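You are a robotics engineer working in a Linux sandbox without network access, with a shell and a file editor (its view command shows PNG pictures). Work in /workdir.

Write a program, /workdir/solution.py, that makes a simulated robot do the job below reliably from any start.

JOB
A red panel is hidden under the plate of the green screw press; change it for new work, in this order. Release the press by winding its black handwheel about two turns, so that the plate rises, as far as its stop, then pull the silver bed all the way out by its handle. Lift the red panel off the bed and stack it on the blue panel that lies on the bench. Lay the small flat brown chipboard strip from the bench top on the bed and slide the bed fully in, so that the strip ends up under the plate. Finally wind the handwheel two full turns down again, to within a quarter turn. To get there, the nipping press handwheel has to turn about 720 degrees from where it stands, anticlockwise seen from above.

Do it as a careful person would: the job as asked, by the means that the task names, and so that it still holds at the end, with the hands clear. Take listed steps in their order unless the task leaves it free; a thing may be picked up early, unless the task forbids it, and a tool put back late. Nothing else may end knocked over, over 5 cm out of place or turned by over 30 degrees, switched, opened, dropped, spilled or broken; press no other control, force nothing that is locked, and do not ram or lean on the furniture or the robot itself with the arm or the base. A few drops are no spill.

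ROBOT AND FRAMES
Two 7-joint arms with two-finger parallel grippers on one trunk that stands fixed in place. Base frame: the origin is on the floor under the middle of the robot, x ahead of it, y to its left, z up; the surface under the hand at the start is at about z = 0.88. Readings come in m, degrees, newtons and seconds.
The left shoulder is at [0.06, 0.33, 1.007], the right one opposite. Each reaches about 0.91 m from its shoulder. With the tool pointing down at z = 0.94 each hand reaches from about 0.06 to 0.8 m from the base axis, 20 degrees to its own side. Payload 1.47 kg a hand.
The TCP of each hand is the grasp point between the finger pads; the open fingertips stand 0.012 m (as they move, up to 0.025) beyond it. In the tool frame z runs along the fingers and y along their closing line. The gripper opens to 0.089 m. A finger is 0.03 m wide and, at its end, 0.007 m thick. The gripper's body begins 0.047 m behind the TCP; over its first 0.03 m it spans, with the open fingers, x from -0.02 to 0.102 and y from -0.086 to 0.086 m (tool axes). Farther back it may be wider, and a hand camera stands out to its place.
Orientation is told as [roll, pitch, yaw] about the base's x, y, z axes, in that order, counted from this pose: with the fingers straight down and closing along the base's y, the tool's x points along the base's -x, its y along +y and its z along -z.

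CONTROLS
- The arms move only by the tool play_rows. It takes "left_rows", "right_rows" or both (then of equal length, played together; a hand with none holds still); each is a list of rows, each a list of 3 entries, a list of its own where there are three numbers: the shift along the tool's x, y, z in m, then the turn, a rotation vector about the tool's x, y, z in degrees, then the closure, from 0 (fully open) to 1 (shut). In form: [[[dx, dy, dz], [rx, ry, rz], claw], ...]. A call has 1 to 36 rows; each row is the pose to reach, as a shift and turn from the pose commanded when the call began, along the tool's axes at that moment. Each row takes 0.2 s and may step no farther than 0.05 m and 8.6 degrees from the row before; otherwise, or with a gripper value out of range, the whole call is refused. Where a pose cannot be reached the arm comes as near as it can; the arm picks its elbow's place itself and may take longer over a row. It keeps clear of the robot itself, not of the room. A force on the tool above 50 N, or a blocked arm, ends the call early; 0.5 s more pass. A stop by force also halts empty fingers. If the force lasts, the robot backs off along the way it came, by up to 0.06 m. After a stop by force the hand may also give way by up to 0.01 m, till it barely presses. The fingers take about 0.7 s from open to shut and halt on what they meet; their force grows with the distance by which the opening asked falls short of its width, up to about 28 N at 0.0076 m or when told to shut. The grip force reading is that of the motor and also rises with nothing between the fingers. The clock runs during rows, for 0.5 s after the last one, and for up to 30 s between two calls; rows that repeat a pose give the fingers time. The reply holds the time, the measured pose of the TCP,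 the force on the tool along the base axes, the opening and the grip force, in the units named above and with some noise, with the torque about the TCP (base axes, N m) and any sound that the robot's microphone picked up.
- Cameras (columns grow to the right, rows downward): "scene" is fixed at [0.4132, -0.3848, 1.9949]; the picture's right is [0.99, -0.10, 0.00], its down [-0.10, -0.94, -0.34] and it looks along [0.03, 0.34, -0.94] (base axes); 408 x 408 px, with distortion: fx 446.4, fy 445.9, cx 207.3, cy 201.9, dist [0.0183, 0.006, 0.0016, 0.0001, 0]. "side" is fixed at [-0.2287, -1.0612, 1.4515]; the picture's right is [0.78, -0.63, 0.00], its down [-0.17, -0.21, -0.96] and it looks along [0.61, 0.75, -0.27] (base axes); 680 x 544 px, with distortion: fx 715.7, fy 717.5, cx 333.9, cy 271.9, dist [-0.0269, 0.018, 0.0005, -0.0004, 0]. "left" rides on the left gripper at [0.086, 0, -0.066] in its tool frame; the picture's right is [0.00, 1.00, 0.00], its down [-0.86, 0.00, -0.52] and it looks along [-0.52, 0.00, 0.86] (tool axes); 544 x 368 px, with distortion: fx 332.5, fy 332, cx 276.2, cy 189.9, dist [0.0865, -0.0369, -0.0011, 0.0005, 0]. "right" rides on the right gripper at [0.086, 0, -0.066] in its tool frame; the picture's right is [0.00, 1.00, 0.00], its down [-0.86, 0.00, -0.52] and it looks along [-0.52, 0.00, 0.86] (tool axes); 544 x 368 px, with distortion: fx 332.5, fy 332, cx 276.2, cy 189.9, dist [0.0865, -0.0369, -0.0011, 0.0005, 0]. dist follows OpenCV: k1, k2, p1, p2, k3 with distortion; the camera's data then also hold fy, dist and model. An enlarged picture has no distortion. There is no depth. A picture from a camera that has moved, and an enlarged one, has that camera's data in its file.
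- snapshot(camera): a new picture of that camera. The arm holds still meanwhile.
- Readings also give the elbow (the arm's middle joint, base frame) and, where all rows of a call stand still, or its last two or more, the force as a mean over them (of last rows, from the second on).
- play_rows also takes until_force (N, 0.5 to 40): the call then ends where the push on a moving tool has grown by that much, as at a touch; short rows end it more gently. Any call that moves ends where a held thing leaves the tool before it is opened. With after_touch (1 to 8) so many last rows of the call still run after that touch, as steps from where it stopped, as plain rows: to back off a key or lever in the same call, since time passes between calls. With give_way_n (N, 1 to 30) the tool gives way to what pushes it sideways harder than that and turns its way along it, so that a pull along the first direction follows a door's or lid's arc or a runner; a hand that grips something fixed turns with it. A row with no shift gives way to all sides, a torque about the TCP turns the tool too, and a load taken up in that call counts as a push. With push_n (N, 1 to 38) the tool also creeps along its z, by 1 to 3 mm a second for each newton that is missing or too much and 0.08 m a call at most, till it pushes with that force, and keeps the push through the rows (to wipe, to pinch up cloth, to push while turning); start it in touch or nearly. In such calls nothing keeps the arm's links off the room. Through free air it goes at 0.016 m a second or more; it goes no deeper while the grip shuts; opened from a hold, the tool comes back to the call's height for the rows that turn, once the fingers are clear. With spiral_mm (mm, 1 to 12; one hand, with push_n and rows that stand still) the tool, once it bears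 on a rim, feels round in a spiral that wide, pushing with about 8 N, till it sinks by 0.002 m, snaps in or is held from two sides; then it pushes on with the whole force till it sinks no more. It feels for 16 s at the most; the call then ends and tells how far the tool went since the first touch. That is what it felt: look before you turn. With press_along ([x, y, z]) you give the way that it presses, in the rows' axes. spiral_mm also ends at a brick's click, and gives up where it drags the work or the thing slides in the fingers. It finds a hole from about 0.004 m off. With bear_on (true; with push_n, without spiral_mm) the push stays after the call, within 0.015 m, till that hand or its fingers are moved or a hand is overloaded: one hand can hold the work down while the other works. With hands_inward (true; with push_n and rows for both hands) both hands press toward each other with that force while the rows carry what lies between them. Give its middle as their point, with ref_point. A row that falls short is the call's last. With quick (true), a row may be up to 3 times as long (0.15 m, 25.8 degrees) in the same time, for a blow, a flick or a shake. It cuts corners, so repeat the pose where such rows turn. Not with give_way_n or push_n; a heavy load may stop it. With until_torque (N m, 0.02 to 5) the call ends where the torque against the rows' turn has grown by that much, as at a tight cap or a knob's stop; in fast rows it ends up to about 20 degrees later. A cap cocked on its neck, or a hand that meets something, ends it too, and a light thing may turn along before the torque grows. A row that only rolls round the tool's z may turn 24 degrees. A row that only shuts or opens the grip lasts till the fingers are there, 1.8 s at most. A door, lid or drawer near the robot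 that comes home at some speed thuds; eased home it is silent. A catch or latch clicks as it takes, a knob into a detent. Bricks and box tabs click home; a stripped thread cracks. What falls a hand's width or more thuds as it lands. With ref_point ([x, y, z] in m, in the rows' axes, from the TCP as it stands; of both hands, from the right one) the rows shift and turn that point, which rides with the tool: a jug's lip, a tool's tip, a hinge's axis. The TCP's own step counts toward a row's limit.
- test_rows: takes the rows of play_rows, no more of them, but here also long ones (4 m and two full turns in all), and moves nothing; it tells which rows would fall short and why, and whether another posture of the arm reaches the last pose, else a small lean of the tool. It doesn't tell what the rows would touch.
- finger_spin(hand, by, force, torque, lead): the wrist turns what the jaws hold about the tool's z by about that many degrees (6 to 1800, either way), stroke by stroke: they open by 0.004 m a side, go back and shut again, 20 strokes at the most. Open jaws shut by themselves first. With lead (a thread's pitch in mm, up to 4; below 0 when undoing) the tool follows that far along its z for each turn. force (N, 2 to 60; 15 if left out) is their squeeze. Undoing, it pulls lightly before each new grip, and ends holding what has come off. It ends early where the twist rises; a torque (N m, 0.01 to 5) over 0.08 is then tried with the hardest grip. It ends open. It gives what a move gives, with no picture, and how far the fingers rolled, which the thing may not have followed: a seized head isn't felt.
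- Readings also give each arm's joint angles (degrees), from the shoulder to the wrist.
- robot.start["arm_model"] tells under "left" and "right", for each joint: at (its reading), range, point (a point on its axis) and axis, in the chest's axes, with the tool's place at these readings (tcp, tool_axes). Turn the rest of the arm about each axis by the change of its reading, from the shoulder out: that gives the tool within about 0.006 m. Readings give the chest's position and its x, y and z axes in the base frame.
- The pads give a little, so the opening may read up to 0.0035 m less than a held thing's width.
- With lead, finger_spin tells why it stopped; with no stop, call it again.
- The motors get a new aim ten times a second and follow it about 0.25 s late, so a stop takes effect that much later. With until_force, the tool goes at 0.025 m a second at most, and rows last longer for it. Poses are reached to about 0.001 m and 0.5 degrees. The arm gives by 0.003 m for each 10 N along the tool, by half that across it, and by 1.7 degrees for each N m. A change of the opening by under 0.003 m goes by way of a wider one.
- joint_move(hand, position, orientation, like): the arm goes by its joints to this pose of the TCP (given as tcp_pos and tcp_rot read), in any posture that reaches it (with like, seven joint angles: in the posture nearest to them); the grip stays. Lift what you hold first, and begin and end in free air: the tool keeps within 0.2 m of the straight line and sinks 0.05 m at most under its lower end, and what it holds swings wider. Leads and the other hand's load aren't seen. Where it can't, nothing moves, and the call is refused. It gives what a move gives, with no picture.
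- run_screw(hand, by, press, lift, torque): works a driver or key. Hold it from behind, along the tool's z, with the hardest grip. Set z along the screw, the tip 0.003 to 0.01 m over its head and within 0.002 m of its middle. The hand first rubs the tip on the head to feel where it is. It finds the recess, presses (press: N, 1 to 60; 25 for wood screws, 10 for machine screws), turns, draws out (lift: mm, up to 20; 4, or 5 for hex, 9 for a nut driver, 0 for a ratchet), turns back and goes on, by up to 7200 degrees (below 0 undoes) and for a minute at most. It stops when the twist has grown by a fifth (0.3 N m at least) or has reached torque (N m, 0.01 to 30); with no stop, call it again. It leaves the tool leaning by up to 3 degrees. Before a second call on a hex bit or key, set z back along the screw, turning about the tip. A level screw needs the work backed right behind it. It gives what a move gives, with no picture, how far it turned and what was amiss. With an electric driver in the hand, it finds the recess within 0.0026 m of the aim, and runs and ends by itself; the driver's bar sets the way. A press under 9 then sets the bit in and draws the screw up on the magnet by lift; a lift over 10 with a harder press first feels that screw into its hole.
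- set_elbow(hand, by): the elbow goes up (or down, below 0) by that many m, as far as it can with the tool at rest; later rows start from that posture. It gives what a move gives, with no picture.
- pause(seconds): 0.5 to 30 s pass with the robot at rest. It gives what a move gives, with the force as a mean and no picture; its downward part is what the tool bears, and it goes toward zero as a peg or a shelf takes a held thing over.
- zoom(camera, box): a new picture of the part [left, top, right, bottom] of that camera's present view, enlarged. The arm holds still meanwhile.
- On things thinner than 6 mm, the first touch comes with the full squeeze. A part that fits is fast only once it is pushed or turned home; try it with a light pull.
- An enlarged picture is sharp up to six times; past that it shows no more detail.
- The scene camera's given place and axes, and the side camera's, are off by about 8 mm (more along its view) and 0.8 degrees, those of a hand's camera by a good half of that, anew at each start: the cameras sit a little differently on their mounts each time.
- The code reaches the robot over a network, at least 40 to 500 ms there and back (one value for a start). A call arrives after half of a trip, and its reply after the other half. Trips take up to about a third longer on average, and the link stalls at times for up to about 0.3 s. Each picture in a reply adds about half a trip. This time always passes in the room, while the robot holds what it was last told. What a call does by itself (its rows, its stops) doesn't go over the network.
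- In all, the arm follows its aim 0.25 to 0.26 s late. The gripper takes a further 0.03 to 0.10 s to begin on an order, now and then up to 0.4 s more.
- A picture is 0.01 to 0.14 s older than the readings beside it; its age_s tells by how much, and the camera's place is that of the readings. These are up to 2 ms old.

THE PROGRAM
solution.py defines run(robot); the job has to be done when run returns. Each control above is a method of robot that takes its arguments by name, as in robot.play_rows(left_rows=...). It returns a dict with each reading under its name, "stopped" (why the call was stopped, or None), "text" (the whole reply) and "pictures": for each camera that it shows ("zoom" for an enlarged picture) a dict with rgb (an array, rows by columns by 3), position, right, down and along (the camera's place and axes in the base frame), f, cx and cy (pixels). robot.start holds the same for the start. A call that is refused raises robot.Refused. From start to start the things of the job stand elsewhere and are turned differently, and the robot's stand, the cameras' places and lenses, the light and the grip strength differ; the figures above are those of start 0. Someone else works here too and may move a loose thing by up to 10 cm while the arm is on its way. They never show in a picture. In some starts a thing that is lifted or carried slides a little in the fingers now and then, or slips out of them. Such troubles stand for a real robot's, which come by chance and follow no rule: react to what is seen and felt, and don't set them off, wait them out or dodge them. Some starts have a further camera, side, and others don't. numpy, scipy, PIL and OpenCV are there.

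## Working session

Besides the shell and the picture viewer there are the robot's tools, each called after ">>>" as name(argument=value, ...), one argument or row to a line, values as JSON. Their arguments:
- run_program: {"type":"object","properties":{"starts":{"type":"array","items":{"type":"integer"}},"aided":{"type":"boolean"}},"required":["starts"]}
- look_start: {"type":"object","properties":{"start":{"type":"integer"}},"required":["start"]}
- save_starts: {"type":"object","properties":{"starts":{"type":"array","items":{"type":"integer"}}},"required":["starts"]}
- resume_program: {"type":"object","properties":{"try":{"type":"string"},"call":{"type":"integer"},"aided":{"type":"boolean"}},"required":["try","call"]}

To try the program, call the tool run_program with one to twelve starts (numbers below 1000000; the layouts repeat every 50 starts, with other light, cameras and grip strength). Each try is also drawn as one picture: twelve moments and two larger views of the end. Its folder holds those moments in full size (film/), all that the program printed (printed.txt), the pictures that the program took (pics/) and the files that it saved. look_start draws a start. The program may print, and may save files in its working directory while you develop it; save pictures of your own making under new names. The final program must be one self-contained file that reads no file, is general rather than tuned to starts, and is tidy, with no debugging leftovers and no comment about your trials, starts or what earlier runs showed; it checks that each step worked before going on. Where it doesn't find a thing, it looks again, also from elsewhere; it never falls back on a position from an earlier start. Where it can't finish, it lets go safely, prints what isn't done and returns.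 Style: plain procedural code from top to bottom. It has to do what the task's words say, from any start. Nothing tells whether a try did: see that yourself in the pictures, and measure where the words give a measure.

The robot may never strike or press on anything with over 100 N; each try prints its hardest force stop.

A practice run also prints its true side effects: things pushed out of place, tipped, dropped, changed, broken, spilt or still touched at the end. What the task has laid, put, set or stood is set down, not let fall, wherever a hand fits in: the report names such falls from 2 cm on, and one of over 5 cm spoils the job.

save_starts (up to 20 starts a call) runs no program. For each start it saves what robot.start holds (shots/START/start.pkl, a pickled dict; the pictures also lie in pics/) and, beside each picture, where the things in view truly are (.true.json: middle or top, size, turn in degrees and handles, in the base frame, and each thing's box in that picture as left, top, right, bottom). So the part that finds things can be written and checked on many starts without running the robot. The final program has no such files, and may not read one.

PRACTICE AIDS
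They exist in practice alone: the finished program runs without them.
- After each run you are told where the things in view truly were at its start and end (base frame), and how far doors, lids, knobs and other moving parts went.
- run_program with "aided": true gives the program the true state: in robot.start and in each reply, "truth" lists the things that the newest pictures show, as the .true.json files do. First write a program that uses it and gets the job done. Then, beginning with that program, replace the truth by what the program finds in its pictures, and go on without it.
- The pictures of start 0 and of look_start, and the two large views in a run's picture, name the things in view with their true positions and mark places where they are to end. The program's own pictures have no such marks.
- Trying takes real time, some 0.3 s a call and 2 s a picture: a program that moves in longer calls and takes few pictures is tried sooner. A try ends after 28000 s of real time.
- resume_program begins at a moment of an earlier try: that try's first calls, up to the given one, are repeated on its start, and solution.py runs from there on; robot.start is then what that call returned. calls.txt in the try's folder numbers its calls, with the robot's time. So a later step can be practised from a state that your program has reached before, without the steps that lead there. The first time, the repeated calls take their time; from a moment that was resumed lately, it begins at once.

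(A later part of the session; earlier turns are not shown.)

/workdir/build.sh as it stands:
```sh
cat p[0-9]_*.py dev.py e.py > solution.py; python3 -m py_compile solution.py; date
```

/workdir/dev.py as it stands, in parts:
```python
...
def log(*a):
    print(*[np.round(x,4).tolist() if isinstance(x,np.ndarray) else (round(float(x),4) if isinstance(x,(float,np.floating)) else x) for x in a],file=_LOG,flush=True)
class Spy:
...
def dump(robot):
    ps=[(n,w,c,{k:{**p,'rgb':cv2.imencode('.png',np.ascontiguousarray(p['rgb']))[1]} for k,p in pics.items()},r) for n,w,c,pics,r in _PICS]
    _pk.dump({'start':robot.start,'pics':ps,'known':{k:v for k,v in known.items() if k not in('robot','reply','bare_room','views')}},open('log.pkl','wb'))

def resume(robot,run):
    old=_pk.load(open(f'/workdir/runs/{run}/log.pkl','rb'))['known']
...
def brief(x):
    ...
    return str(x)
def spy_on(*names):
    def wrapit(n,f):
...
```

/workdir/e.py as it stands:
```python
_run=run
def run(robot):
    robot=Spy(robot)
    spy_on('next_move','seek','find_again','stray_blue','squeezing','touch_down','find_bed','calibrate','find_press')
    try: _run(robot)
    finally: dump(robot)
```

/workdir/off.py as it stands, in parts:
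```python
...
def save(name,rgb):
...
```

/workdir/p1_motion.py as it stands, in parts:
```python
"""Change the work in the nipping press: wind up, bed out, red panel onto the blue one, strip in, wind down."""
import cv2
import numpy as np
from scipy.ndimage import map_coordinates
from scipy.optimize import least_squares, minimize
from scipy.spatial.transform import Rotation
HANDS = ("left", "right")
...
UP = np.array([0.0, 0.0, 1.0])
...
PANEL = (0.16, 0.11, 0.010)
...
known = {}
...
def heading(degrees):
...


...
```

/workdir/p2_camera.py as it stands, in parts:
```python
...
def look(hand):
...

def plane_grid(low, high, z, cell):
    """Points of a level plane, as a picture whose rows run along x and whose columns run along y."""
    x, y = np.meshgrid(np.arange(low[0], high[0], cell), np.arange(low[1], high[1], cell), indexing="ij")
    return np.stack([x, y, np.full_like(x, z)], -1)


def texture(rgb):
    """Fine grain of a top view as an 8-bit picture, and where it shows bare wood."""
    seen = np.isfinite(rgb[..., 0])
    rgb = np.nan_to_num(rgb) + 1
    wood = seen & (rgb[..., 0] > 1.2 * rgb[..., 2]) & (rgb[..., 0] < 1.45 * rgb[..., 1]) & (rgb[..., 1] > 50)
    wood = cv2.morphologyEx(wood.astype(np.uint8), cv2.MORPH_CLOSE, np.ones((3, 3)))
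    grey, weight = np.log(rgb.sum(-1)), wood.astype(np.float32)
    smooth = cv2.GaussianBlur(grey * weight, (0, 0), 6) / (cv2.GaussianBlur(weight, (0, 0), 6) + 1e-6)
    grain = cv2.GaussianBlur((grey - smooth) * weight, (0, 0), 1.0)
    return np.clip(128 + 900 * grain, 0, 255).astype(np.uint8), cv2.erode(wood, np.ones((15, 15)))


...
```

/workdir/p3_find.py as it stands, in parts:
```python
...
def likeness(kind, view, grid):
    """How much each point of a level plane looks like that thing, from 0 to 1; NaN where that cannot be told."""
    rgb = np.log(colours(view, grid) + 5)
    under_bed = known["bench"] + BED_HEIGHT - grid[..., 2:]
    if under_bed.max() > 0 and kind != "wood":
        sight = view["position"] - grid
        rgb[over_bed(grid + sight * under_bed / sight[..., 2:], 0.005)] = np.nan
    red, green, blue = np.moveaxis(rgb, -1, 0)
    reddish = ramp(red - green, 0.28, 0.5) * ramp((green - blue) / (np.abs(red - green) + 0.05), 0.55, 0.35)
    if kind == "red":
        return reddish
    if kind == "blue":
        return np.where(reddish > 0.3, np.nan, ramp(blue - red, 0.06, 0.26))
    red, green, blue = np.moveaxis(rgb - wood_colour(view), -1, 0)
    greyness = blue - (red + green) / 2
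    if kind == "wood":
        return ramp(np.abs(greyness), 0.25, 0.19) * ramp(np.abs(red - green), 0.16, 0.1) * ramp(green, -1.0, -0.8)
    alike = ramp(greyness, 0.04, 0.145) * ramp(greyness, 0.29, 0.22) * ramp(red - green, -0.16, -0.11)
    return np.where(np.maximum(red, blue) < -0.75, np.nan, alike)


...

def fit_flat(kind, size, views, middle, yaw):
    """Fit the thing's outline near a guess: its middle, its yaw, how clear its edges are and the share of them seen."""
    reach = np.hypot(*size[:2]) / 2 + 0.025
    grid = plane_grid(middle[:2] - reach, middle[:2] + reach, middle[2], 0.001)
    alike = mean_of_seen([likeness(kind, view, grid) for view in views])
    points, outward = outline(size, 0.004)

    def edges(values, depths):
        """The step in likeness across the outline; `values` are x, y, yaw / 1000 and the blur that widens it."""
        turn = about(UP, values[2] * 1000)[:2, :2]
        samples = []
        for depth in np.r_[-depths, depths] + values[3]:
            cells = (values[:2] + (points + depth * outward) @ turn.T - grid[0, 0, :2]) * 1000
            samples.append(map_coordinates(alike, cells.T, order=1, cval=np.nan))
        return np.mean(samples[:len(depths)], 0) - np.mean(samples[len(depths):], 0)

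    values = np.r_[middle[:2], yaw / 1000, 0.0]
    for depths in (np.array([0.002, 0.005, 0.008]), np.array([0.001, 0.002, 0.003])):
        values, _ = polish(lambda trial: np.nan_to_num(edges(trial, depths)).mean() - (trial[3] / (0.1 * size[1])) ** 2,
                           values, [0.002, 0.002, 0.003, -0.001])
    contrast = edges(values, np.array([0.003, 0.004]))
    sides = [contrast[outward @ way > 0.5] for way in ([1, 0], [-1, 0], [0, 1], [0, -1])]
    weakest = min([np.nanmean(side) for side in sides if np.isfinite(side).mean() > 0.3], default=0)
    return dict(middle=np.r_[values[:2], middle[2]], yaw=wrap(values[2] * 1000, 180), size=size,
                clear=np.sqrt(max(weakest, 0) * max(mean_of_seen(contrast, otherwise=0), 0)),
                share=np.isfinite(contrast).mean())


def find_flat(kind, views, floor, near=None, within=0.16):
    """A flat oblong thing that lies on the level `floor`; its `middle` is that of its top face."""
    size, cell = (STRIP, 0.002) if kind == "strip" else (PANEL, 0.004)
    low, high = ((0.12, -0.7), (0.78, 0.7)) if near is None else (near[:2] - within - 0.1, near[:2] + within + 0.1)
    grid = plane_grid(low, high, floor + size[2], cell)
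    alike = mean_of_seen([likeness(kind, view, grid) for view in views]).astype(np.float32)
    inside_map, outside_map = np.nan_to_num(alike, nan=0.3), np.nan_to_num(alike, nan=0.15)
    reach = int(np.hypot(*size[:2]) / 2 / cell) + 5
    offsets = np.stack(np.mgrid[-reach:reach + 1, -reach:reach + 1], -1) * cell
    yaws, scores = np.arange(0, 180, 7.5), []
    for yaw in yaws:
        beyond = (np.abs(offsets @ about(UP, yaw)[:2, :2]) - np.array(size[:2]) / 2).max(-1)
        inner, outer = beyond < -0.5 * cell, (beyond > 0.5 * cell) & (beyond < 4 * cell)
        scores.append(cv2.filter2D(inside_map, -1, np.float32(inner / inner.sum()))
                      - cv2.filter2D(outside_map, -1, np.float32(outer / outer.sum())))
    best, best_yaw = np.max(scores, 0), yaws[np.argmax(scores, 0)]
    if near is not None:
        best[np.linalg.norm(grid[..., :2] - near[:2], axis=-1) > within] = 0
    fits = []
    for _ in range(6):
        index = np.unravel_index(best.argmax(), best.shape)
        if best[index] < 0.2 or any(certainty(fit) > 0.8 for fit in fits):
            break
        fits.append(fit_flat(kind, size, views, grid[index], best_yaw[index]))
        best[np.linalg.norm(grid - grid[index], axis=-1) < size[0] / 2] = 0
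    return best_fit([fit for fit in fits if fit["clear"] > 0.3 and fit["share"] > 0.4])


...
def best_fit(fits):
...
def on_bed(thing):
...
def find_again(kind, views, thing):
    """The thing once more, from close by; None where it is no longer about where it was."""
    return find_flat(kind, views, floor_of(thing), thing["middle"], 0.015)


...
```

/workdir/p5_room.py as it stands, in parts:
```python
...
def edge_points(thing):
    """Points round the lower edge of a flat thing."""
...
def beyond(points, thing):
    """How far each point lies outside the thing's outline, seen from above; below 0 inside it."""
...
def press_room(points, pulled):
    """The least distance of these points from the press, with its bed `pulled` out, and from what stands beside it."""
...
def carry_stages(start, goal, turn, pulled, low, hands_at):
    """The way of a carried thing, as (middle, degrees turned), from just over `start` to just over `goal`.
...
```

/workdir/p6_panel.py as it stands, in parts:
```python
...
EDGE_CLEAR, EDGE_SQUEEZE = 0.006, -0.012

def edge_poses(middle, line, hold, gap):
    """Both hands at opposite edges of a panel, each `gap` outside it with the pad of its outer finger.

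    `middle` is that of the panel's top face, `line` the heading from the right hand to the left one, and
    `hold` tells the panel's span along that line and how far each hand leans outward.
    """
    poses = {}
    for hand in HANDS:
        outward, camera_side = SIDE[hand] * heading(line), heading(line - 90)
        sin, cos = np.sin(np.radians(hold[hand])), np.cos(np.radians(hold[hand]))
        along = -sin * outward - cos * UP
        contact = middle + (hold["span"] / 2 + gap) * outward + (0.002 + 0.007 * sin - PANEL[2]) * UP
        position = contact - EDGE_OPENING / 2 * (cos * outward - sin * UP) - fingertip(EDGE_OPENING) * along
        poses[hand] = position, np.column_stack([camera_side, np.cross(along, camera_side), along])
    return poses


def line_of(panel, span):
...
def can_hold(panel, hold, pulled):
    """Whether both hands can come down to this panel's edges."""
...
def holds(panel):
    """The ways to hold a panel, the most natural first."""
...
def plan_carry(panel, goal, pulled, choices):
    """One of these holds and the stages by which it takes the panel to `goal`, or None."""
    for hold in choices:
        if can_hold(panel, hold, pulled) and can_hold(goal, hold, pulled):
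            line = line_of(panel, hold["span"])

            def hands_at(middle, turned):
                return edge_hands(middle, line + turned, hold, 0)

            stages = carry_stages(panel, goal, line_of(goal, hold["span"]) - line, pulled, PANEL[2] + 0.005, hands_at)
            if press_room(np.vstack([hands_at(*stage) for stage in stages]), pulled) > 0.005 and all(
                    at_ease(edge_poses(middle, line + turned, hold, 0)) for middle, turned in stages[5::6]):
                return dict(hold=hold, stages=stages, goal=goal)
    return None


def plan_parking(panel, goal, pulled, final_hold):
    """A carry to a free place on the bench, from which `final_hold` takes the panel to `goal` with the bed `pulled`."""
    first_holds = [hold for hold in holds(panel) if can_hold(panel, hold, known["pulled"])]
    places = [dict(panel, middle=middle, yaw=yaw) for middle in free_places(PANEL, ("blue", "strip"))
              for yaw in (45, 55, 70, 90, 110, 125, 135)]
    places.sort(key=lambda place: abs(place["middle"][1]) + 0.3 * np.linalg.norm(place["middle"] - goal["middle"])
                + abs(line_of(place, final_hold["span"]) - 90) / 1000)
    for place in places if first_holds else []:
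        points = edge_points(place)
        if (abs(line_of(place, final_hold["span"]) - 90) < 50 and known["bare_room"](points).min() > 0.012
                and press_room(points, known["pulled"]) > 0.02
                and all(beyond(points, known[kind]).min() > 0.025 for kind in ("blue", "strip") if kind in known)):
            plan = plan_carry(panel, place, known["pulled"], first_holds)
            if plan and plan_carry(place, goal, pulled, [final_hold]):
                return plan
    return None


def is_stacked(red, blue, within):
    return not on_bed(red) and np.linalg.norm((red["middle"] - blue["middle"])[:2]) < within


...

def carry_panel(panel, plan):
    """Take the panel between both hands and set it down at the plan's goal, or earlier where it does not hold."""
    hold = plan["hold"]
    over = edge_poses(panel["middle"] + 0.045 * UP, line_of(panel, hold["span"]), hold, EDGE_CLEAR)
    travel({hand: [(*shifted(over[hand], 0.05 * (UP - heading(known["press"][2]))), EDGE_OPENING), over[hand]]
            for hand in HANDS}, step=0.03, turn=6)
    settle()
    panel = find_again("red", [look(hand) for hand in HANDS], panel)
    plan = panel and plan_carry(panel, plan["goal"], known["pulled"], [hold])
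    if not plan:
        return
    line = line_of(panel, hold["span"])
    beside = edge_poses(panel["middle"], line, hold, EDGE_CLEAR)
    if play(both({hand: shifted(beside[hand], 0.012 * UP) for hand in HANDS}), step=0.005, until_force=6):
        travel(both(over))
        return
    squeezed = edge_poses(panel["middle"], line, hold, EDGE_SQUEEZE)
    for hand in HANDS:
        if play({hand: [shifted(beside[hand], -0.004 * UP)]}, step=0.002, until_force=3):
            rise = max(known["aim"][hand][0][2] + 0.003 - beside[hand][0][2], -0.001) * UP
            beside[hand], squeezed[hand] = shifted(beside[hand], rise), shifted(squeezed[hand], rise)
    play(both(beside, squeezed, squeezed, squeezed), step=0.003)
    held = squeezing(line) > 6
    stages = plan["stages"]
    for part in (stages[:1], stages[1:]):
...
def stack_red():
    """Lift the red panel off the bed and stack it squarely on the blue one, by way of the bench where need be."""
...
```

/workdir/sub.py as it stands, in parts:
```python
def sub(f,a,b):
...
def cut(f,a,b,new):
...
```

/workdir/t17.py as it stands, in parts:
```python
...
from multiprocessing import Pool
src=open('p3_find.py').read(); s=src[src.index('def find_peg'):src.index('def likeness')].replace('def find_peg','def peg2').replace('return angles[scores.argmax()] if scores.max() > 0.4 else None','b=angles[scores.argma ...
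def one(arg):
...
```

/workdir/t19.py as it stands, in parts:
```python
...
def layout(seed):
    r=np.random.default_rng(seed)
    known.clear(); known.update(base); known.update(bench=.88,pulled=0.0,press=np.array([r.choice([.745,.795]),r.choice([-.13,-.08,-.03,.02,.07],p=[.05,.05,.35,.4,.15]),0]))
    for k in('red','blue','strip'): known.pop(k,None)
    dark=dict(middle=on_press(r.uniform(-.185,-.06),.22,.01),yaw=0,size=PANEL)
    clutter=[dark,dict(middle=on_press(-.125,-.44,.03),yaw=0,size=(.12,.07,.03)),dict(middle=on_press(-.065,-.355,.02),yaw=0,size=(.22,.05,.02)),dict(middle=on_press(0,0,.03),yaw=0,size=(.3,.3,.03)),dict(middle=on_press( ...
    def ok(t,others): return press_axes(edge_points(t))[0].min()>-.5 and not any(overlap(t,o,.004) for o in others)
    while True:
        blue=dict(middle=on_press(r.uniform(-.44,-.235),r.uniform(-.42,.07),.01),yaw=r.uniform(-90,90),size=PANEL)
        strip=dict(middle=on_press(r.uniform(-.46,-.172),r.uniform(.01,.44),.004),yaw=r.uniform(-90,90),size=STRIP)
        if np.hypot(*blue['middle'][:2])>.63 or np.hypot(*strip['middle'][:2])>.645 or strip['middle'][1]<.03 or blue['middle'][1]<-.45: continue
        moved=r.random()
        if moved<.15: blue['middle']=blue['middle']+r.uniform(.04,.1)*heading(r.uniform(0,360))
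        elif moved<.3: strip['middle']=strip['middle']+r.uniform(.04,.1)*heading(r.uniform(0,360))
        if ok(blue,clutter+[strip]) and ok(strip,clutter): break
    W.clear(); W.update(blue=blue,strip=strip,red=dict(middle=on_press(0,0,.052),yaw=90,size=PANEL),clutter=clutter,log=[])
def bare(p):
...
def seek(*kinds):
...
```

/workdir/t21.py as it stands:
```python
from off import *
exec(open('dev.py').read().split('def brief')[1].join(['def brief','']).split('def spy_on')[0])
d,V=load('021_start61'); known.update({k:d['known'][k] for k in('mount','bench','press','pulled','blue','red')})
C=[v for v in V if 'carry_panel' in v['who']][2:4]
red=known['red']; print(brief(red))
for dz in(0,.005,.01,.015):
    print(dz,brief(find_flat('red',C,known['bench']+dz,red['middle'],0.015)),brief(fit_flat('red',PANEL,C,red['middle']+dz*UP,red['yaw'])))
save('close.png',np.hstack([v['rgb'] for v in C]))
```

View /workdir/v/close.png

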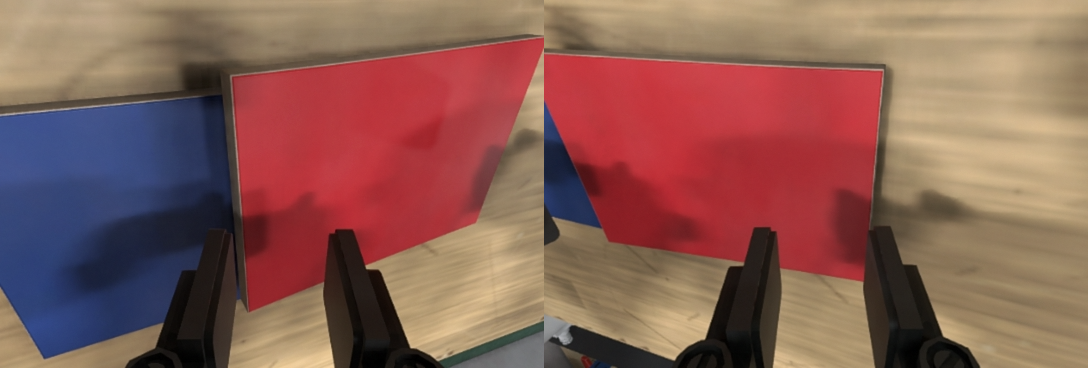

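```bash
cd /workdir && pkill -f t19.py; cp v/mc.txt v/mc_old.txt; cat > /tmp/ed.py <<'E'
from sub import *
sub('p1_motion.py','import least_squares, minimize','import least_squares, linprog, minimize')
sub('p1_motion.py','import cv2\n','from itertools import islice\n\nimport cv2\n')
cut('p2_camera.py','def plane_grid','def texture','''def plane_grid(low, high, z, cell, slope=(0.0, 0.0)):
    """Points of a plane, `z` high at its middle, as a picture whose rows run along x and whose columns along y."""
    spots = np.stack(np.meshgrid(np.arange(low[0], high[0], cell), np.arange(low[1], high[1], cell), indexing="ij"), -1)
    return np.dstack([spots, z + (spots - np.add(low, high) / 2) @ slope])


''')
sub('p3_find.py','def fit_flat(kind, size, views, middle, yaw):','def fit_flat(kind, size, views, middle, yaw, slope):')
sub('p3_find.py','middle[:2] + reach, middle[2], 0.001)','middle[:2] + reach, middle[2], 0.001, slope)')
sub('p3_find.py','180), size=size,\n','180), size=size, slope=slope,\n')
sub('p3_find.py','near=None, within=0.16):','near=None, within=0.16, slope=(0.0, 0.0)):')
sub('p3_find.py','lies on the level `floor`; its','lies at the height `floor`; its')
sub('p3_find.py','floor + size[2], cell)','floor + size[2], cell, slope)')
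sub('p3_find.py','grid[index], best_yaw[index]))','grid[index], best_yaw[index], slope))')
sub('p3_find.py','thing["middle"], 0.015)','thing["middle"], 0.015, thing["slope"])')
sub('p3_find.py','of a level plane looks','of a plane looks')
sub('p6_panel.py','def edge_poses(middle, line, hold, gap):','def edge_poses(middle, line, hold, gap, slope=(0.0, 0.0)):')
sub('p6_panel.py','''        contact = middle + (hold["span"] / 2 + gap) * outward + (0.002 + 0.007 * sin - PANEL[2]) * UP
''','''        height = 0.002 + 0.007 * sin - PANEL[2] + hold["span"] / 2 * outward[:2] @ slope
        contact = middle + (hold["span"] / 2 + gap) * outward + height * UP
''')
sub('p6_panel.py','''            stages = carry_stages(panel, goal, line_of(goal, hold["span"]) - line, pulled, PANEL[2] + 0.005, hands_at)
''','''            low = PANEL[2] + 0.005 + PANEL[0] / 2 * np.hypot(*panel["slope"])
            stages = carry_stages(panel, goal, line_of(goal, hold["span"]) - line, pulled, low, hands_at)
''')
cut('p6_panel.py','    for place in places if first_holds else []:','def is_stacked','''
    def suits(place):
        points = edge_points(place)
        return (abs(line_of(place, final_hold["span"]) - 90) < 50 and known["bare_room"](points).min() > 0.012
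                and press_room(points, known["pulled"]) > 0.02
                and all(beyond(points, known[kind]).min() > 0.025 for kind in ("blue", "strip") if kind in known)
                and can_hold(place, final_hold, pulled)
                and any(can_hold(place, hold, known["pulled"]) for hold in first_holds))

    for place in islice(filter(suits, places if first_holds else []), 10):
        plan = plan_carry(panel, place, known["pulled"], first_holds)
        if plan and plan_carry(place, goal, pulled, [final_hold]):
            return plan
    return None


''')
sub('p6_panel.py','def carry_panel(panel, plan):','''def resting(red, margin):
    """The red panel with the height and slope at which the blue one, taken `margin` larger, would hold it up."""
    if on_bed(red):
        return red
    spots = plane_grid(red["middle"][:2] - 0.1, red["middle"][:2] + 0.1, 0.0, 0.003)
    spots = spots[beyond(spots, red) < 0]
    support = known["bench"] + PANEL[2] * (beyond(spots, known["blue"]) < margin)
    levers = np.c_[np.ones(len(spots)), (spots - red["middle"])[:, :2]]
    floor, *slope = linprog([1, 0, 0], -levers, -support, bounds=(None, None)).x
    return dict(red, middle=np.r_[red["middle"][:2], floor + PANEL[2]], slope=slope)


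def carry_panel(panel, plan):''')
sub('p6_panel.py','''    panel = find_again("red", [look(hand) for hand in HANDS], panel)
''','''    views = [look(hand) for hand in HANDS]
    panel = best_fit([find_again("red", views, resting(panel, margin)) for margin in (0.0, -0.008, 0.008)])
''')
sub('p6_panel.py','''beside = edge_poses(panel["middle"], line, hold, EDGE_CLEAR)''','''beside = edge_poses(panel["middle"], line, hold, EDGE_CLEAR, panel["slope"])''')
sub('p6_panel.py','''squeezed = edge_poses(panel["middle"], line, hold, EDGE_SQUEEZE)''','''squeezed = edge_poses(panel["middle"], line, hold, EDGE_SQUEEZE, panel["slope"])''')
sub('t19.py',"yaw=90,size=PANEL),clutter","yaw=90,size=PANEL,slope=(0,0)),clutter")
sub('t19.py',"yaw=r.uniform(-90,90),size=PANEL)","yaw=r.uniform(-90,90),size=PANEL,slope=(0,0))")
cut('t21.py','for dz in','save(','''red['slope']=(0,0)
for m in(0,-.008,.008): print(brief(resting(red,m)),brief(find_again('red',C,resting(red,m))))
''')
E
python3 - <<'E'
import sys; sys.path.insert(0,'/workdir')
exec(open('/tmp/ed.py').read())
E
python3 t21.py; grep -n "lay_strip>seek>settle\|stack_red>seek>settle" runs/021_start51/log.txt | cut -c1-80; sed -n '95,100p' runs/021_start51/calls.txt | cut -c1-100
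```

```text
{middle=[0.5349,-0.2411,0.8902] yaw=89.999 clear=1.000 share=1.000}
{middle=[0.5349,-0.2411,0.899] yaw=89.999 clear=1.000 share=1.000 slope=(-0.000,0.111)} {middle=[0.5343,-0.2429,0.8986] yaw=89.996 slope=(-0.000,0.111) clear=0.992 share=0.948}
{middle=[0.5349,-0.2411,0.8984] yaw=89.999 clear=1.000 share=1.000 slope=(-0.000,0.104)} {middle=[0.5343,-0.2413,0.8981] yaw=-89.573 slope=(-0.000,0.104) clear=0.718 share=0.948}
{middle=[0.5349,-0.2411,0.8999] yaw=89.999 clear=1.000 share=1.000 slope=(-0.000,0.123)} {middle=[0.5353,-0.2441,0.8996] yaw=89.614 slope=(-0.000,0.123) clear=0.963 share=0.955}
111:85 t=170.2 stack_red>seek>settle pause {'seconds': 0.5}
141:103 t=209.5 stack_red>seek>settle pause {'seconds': 0.5}
149:107 t=218.6 lay_strip>seek>settle pause {'seconds': 0.5}
172:124 t=253.2 lay_strip>seek>settle pause {'seconds': 0.5}
95 192.0 s play_rows
96 193.1 s play_rows
97 200.2 s play_rows
98 200.9 s play_rows
99 202.2 s play_rows
100 203.7 s play_rows
```

```bash
cd /workdir && cp e.py e_full.py && cat > e_offsets.py <<'E'
def run(robot):
    robot=Spy(robot)
    spy_on('next_move','seek','find_again','stray_blue','squeezing')
    resume(robot,'021_start51'); known['pulled']=0.15; known['balance']=known.get('balance')
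    for k in('red','blue','strip'): known[k]['slope']=(0.0,0.0)
    try:
        for a,b,t in ((-0.09,0,0),(0,-0.068,0),(-0.07,-0.062,0),(-0.082,0.0,20),(0.03,-0.095,0),(0,-0.054,0),(-0.03,-0.02,0),(0.0,0.09,0)):
            red=seek('red')['red']; true=dict(known['blue'])
            fake=dict(true,middle=true['middle']+a*heading(true['yaw'])+b*heading(true['yaw']+90),yaw=true['yaw']+t)
            plan=plan_carry(red,dict(fake,middle=fake['middle']+PANEL[2]*UP),known['pulled'],holds(red))
            log('######## reach offset',a,b,t,bool(plan))
            if not plan: continue
            carry_panel(red,plan); known['blue']=fake
            try: stack_red()
            except Trouble as e: print(a,b,t,e); break
            print(a,b,t,'ok',robot.n)
    finally: dump(robot)
E
cp e_offsets.py e.py; sh build.sh
```

```text
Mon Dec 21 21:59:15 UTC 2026
```

>>> resume_program(
  try="021_start51",
  call=106,
  aided=true,
)

```text
start 51: the program crashed; ended at 247 s after 17 calls; force stops 0; side effects: none; picture: runs/022_start51/film.png
truly, at the start (base frame, m): nipping press handwheel middle [0.733, 0.02, 1.146], turned to 719.6 degrees (shut 0.0, open 1080.0); nipping press bed middle [0.707, 0.02, 0.917], slid to 0.0 (shut 0.0, open 0.15); paper-faced lid panel middle [0.745, 0.02, 0.927], turned -90.0 degrees; paper-faced lid panel middle [0.411, -0.272, 0.885], turned -123.0 degrees; chipboard offcut middle [0.471, 0.141, 0.882], turned -169.0 degrees
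truly, at the end (base frame, m): nipping press handwheel middle [0.744, 0.032, 1.146], turned to 443.2 degrees (shut 0.0, open 1080.0); nipping press bed middle [0.707, 0.02, 0.917], slid to 0.0 (shut 0.0, open 0.15); paper-faced lid panel middle [0.745, 0.02, 0.927], turned -90.0 degrees; paper-faced lid panel middle [0.411, -0.272, 0.885], turned -123.0 degrees; chipboard offcut middle [0.471, 0.141, 0.882], turned -169.0 degrees; nipping press platen middle [0.745, 0.02, 0.962], slid to 0.0111 (shut 0.0, open 0.027); paper-faced lid panel middle [0.72, 0.24, 0.885], turned 0.0 degrees; foil press switch middle [0.683, 0.385, 1.108], turned to -8.0 degrees (shut -8.0, open 8.0); panels drawer middle [0.384, 0.117, 0.749], slid to 0.0 (shut 0.0, open 0.34); paste brush middle [0.68, -0.335, 0.888], turned 0.0 degrees; sanding block middle [0.62, -0.42, 0.895], turned 0.0 degrees; foil press dial middle [0.678, 0.462, 1.108], turned to -60.0 degrees (shut -60.0, open 60.0); starch paste tub middle [0.81, -0.22, 0.895], turned -90.0 degrees; hot foil head middle [0.745, 0.424, 1.008], slid to -0.0 (shut 0.0, open 0.04); foil press lever middle [0.78, 0.333, 1.26], turned to -0.0 degrees (shut 0.0, open 60.0); foil press bed middle [0.707, 0.43, 0.917], slid to 0.0 (shut 0.0, open 0.15)
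truly, parts that move: nipping press handwheel turns from 0 (shut) to 1080 (open) degrees: 719.6 at the start, 443.1 to 719.6 on the way, 443.2 at the end; nipping press bed slides from 0 (shut) to 150 (open) mm: 0 at the start, 0 to 0 on the way, 0 at the end; foil press switch turns from -8 (shut) to 8 (open) degrees: -8 at the start, -8 to -8 on the way, -8 at the end; foil press dial turns from -60 (shut) to 60 (open) degrees: -60 at the start, -60 to -60 on the way, -60 at the end; foil press lever turns from 0 (shut) to 60 (open) degrees: -0 at the start, -0 to -0 on the way, -0 at the end; hot foil head slides from 0 (shut) to 40 (open) mm: -0 at the start, -0 to -0 on the way, -0 at the end; foil press bed slides from 0 (shut) to 150 (open) mm: 0 at the start, 0 to 0 on the way, 0 at the end; nipping press platen slides from 0 (shut) to 27 (open) mm: 18 at the start, 11.1 to 18 on the way, 11.1 at the end
Traceback (most recent call last):
  File "solution.py", line 1486, in run
    plan=plan_carry(red,dict(fake,middle=fake['middle']+PANEL[2]*UP),known['pulled'],holds(red))
                                                                                     ~~~~~^^^^^
  File "solution.py", line 979, in holds
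    spans = sorted(PANEL[:2], key=lambda span: abs(line_of(panel, span) - 90))
  File "solution.py", line 979, in <lambda>
    spans = sorted(PANEL[:2], key=lambda span: abs(line_of(panel, span) - 90))
                                                   ~~~~~~~^^^^^^^^^^^^^
  File "solution.py", line 962, in line_of
    return (panel["yaw"] + (0 if span == PANEL[0] else 90)) % 180
            ~~~~~^^^^^^^
TypeError: 'NoneType' object is not subscriptable
```

```bash
cd /workdir && ls && wc -l p[0-9]_*.py && cat e_offsets.py && cat e_full.py && cat build.sh
```

```text
__pycache__
build.sh
dev.py
e.py
e_full.py
e_offsets.py
kin.py
lg.sh
lib0.py
mont.py
off.py
p1_motion.py
p2_camera.py
p3_find.py
p4_press.py
p5_room.py
p6_panel.py
p7_strip.py
p8_run.py
pics
runs
shots
solution.py
start0
sub.py
sum.py
t1.py
t10.py
t11.py
t12.py
t13.py
t14.py
t15.py
t16.py
t17.py
t18.py
t19.py
t2.py
t20.py
t21.py
t3.py
t4.py
t5.py
t6.py
t7.py
t8.py
t9.py
tab.py
v
  228 p1_motion.py
  143 p2_camera.py
  236 p3_find.py
  232 p4_press.py
   96 p5_room.py
  226 p6_panel.py
  200 p7_strip.py
   65 p8_run.py
 1426 total
def run(robot):
    robot=Spy(robot)
    spy_on('next_move','seek','find_again','stray_blue','squeezing')
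    resume(robot,'021_start51'); known['pulled']=0.15; known['balance']=known.get('balance')
    for k in('red','blue','strip'): known[k]['slope']=(0.0,0.0)
    try:
        for a,b,t in ((-0.09,0,0),(0,-0.068,0),(-0.07,-0.062,0),(-0.082,0.0,20),(0.03,-0.095,0),(0,-0.054,0),(-0.03,-0.02,0),(0.0,0.09,0)):
            red=seek('red')['red']; true=dict(known['blue'])
            fake=dict(true,middle=true['middle']+a*heading(true['yaw'])+b*heading(true['yaw']+90),yaw=true['yaw']+t)
            plan=plan_carry(red,dict(fake,middle=fake['middle']+PANEL[2]*UP),known['pulled'],holds(red))
            log('######## reach offset',a,b,t,bool(plan))
            if not plan: continue
            carry_panel(red,plan); known['blue']=fake
            try: stack_red()
            except Trouble as e: print(a,b,t,e); break
            print(a,b,t,'ok',robot.n)
    finally: dump(robot)
_run=run
def run(robot):
    robot=Spy(robot)
    spy_on('next_move','seek','find_again','stray_blue','squeezing','touch_down','find_bed','calibrate','find_press')
    try: _run(robot)
    finally: dump(robot)
cat p[0-9]_*.py dev.py e.py > solution.py; python3 -m py_compile solution.py; date
```

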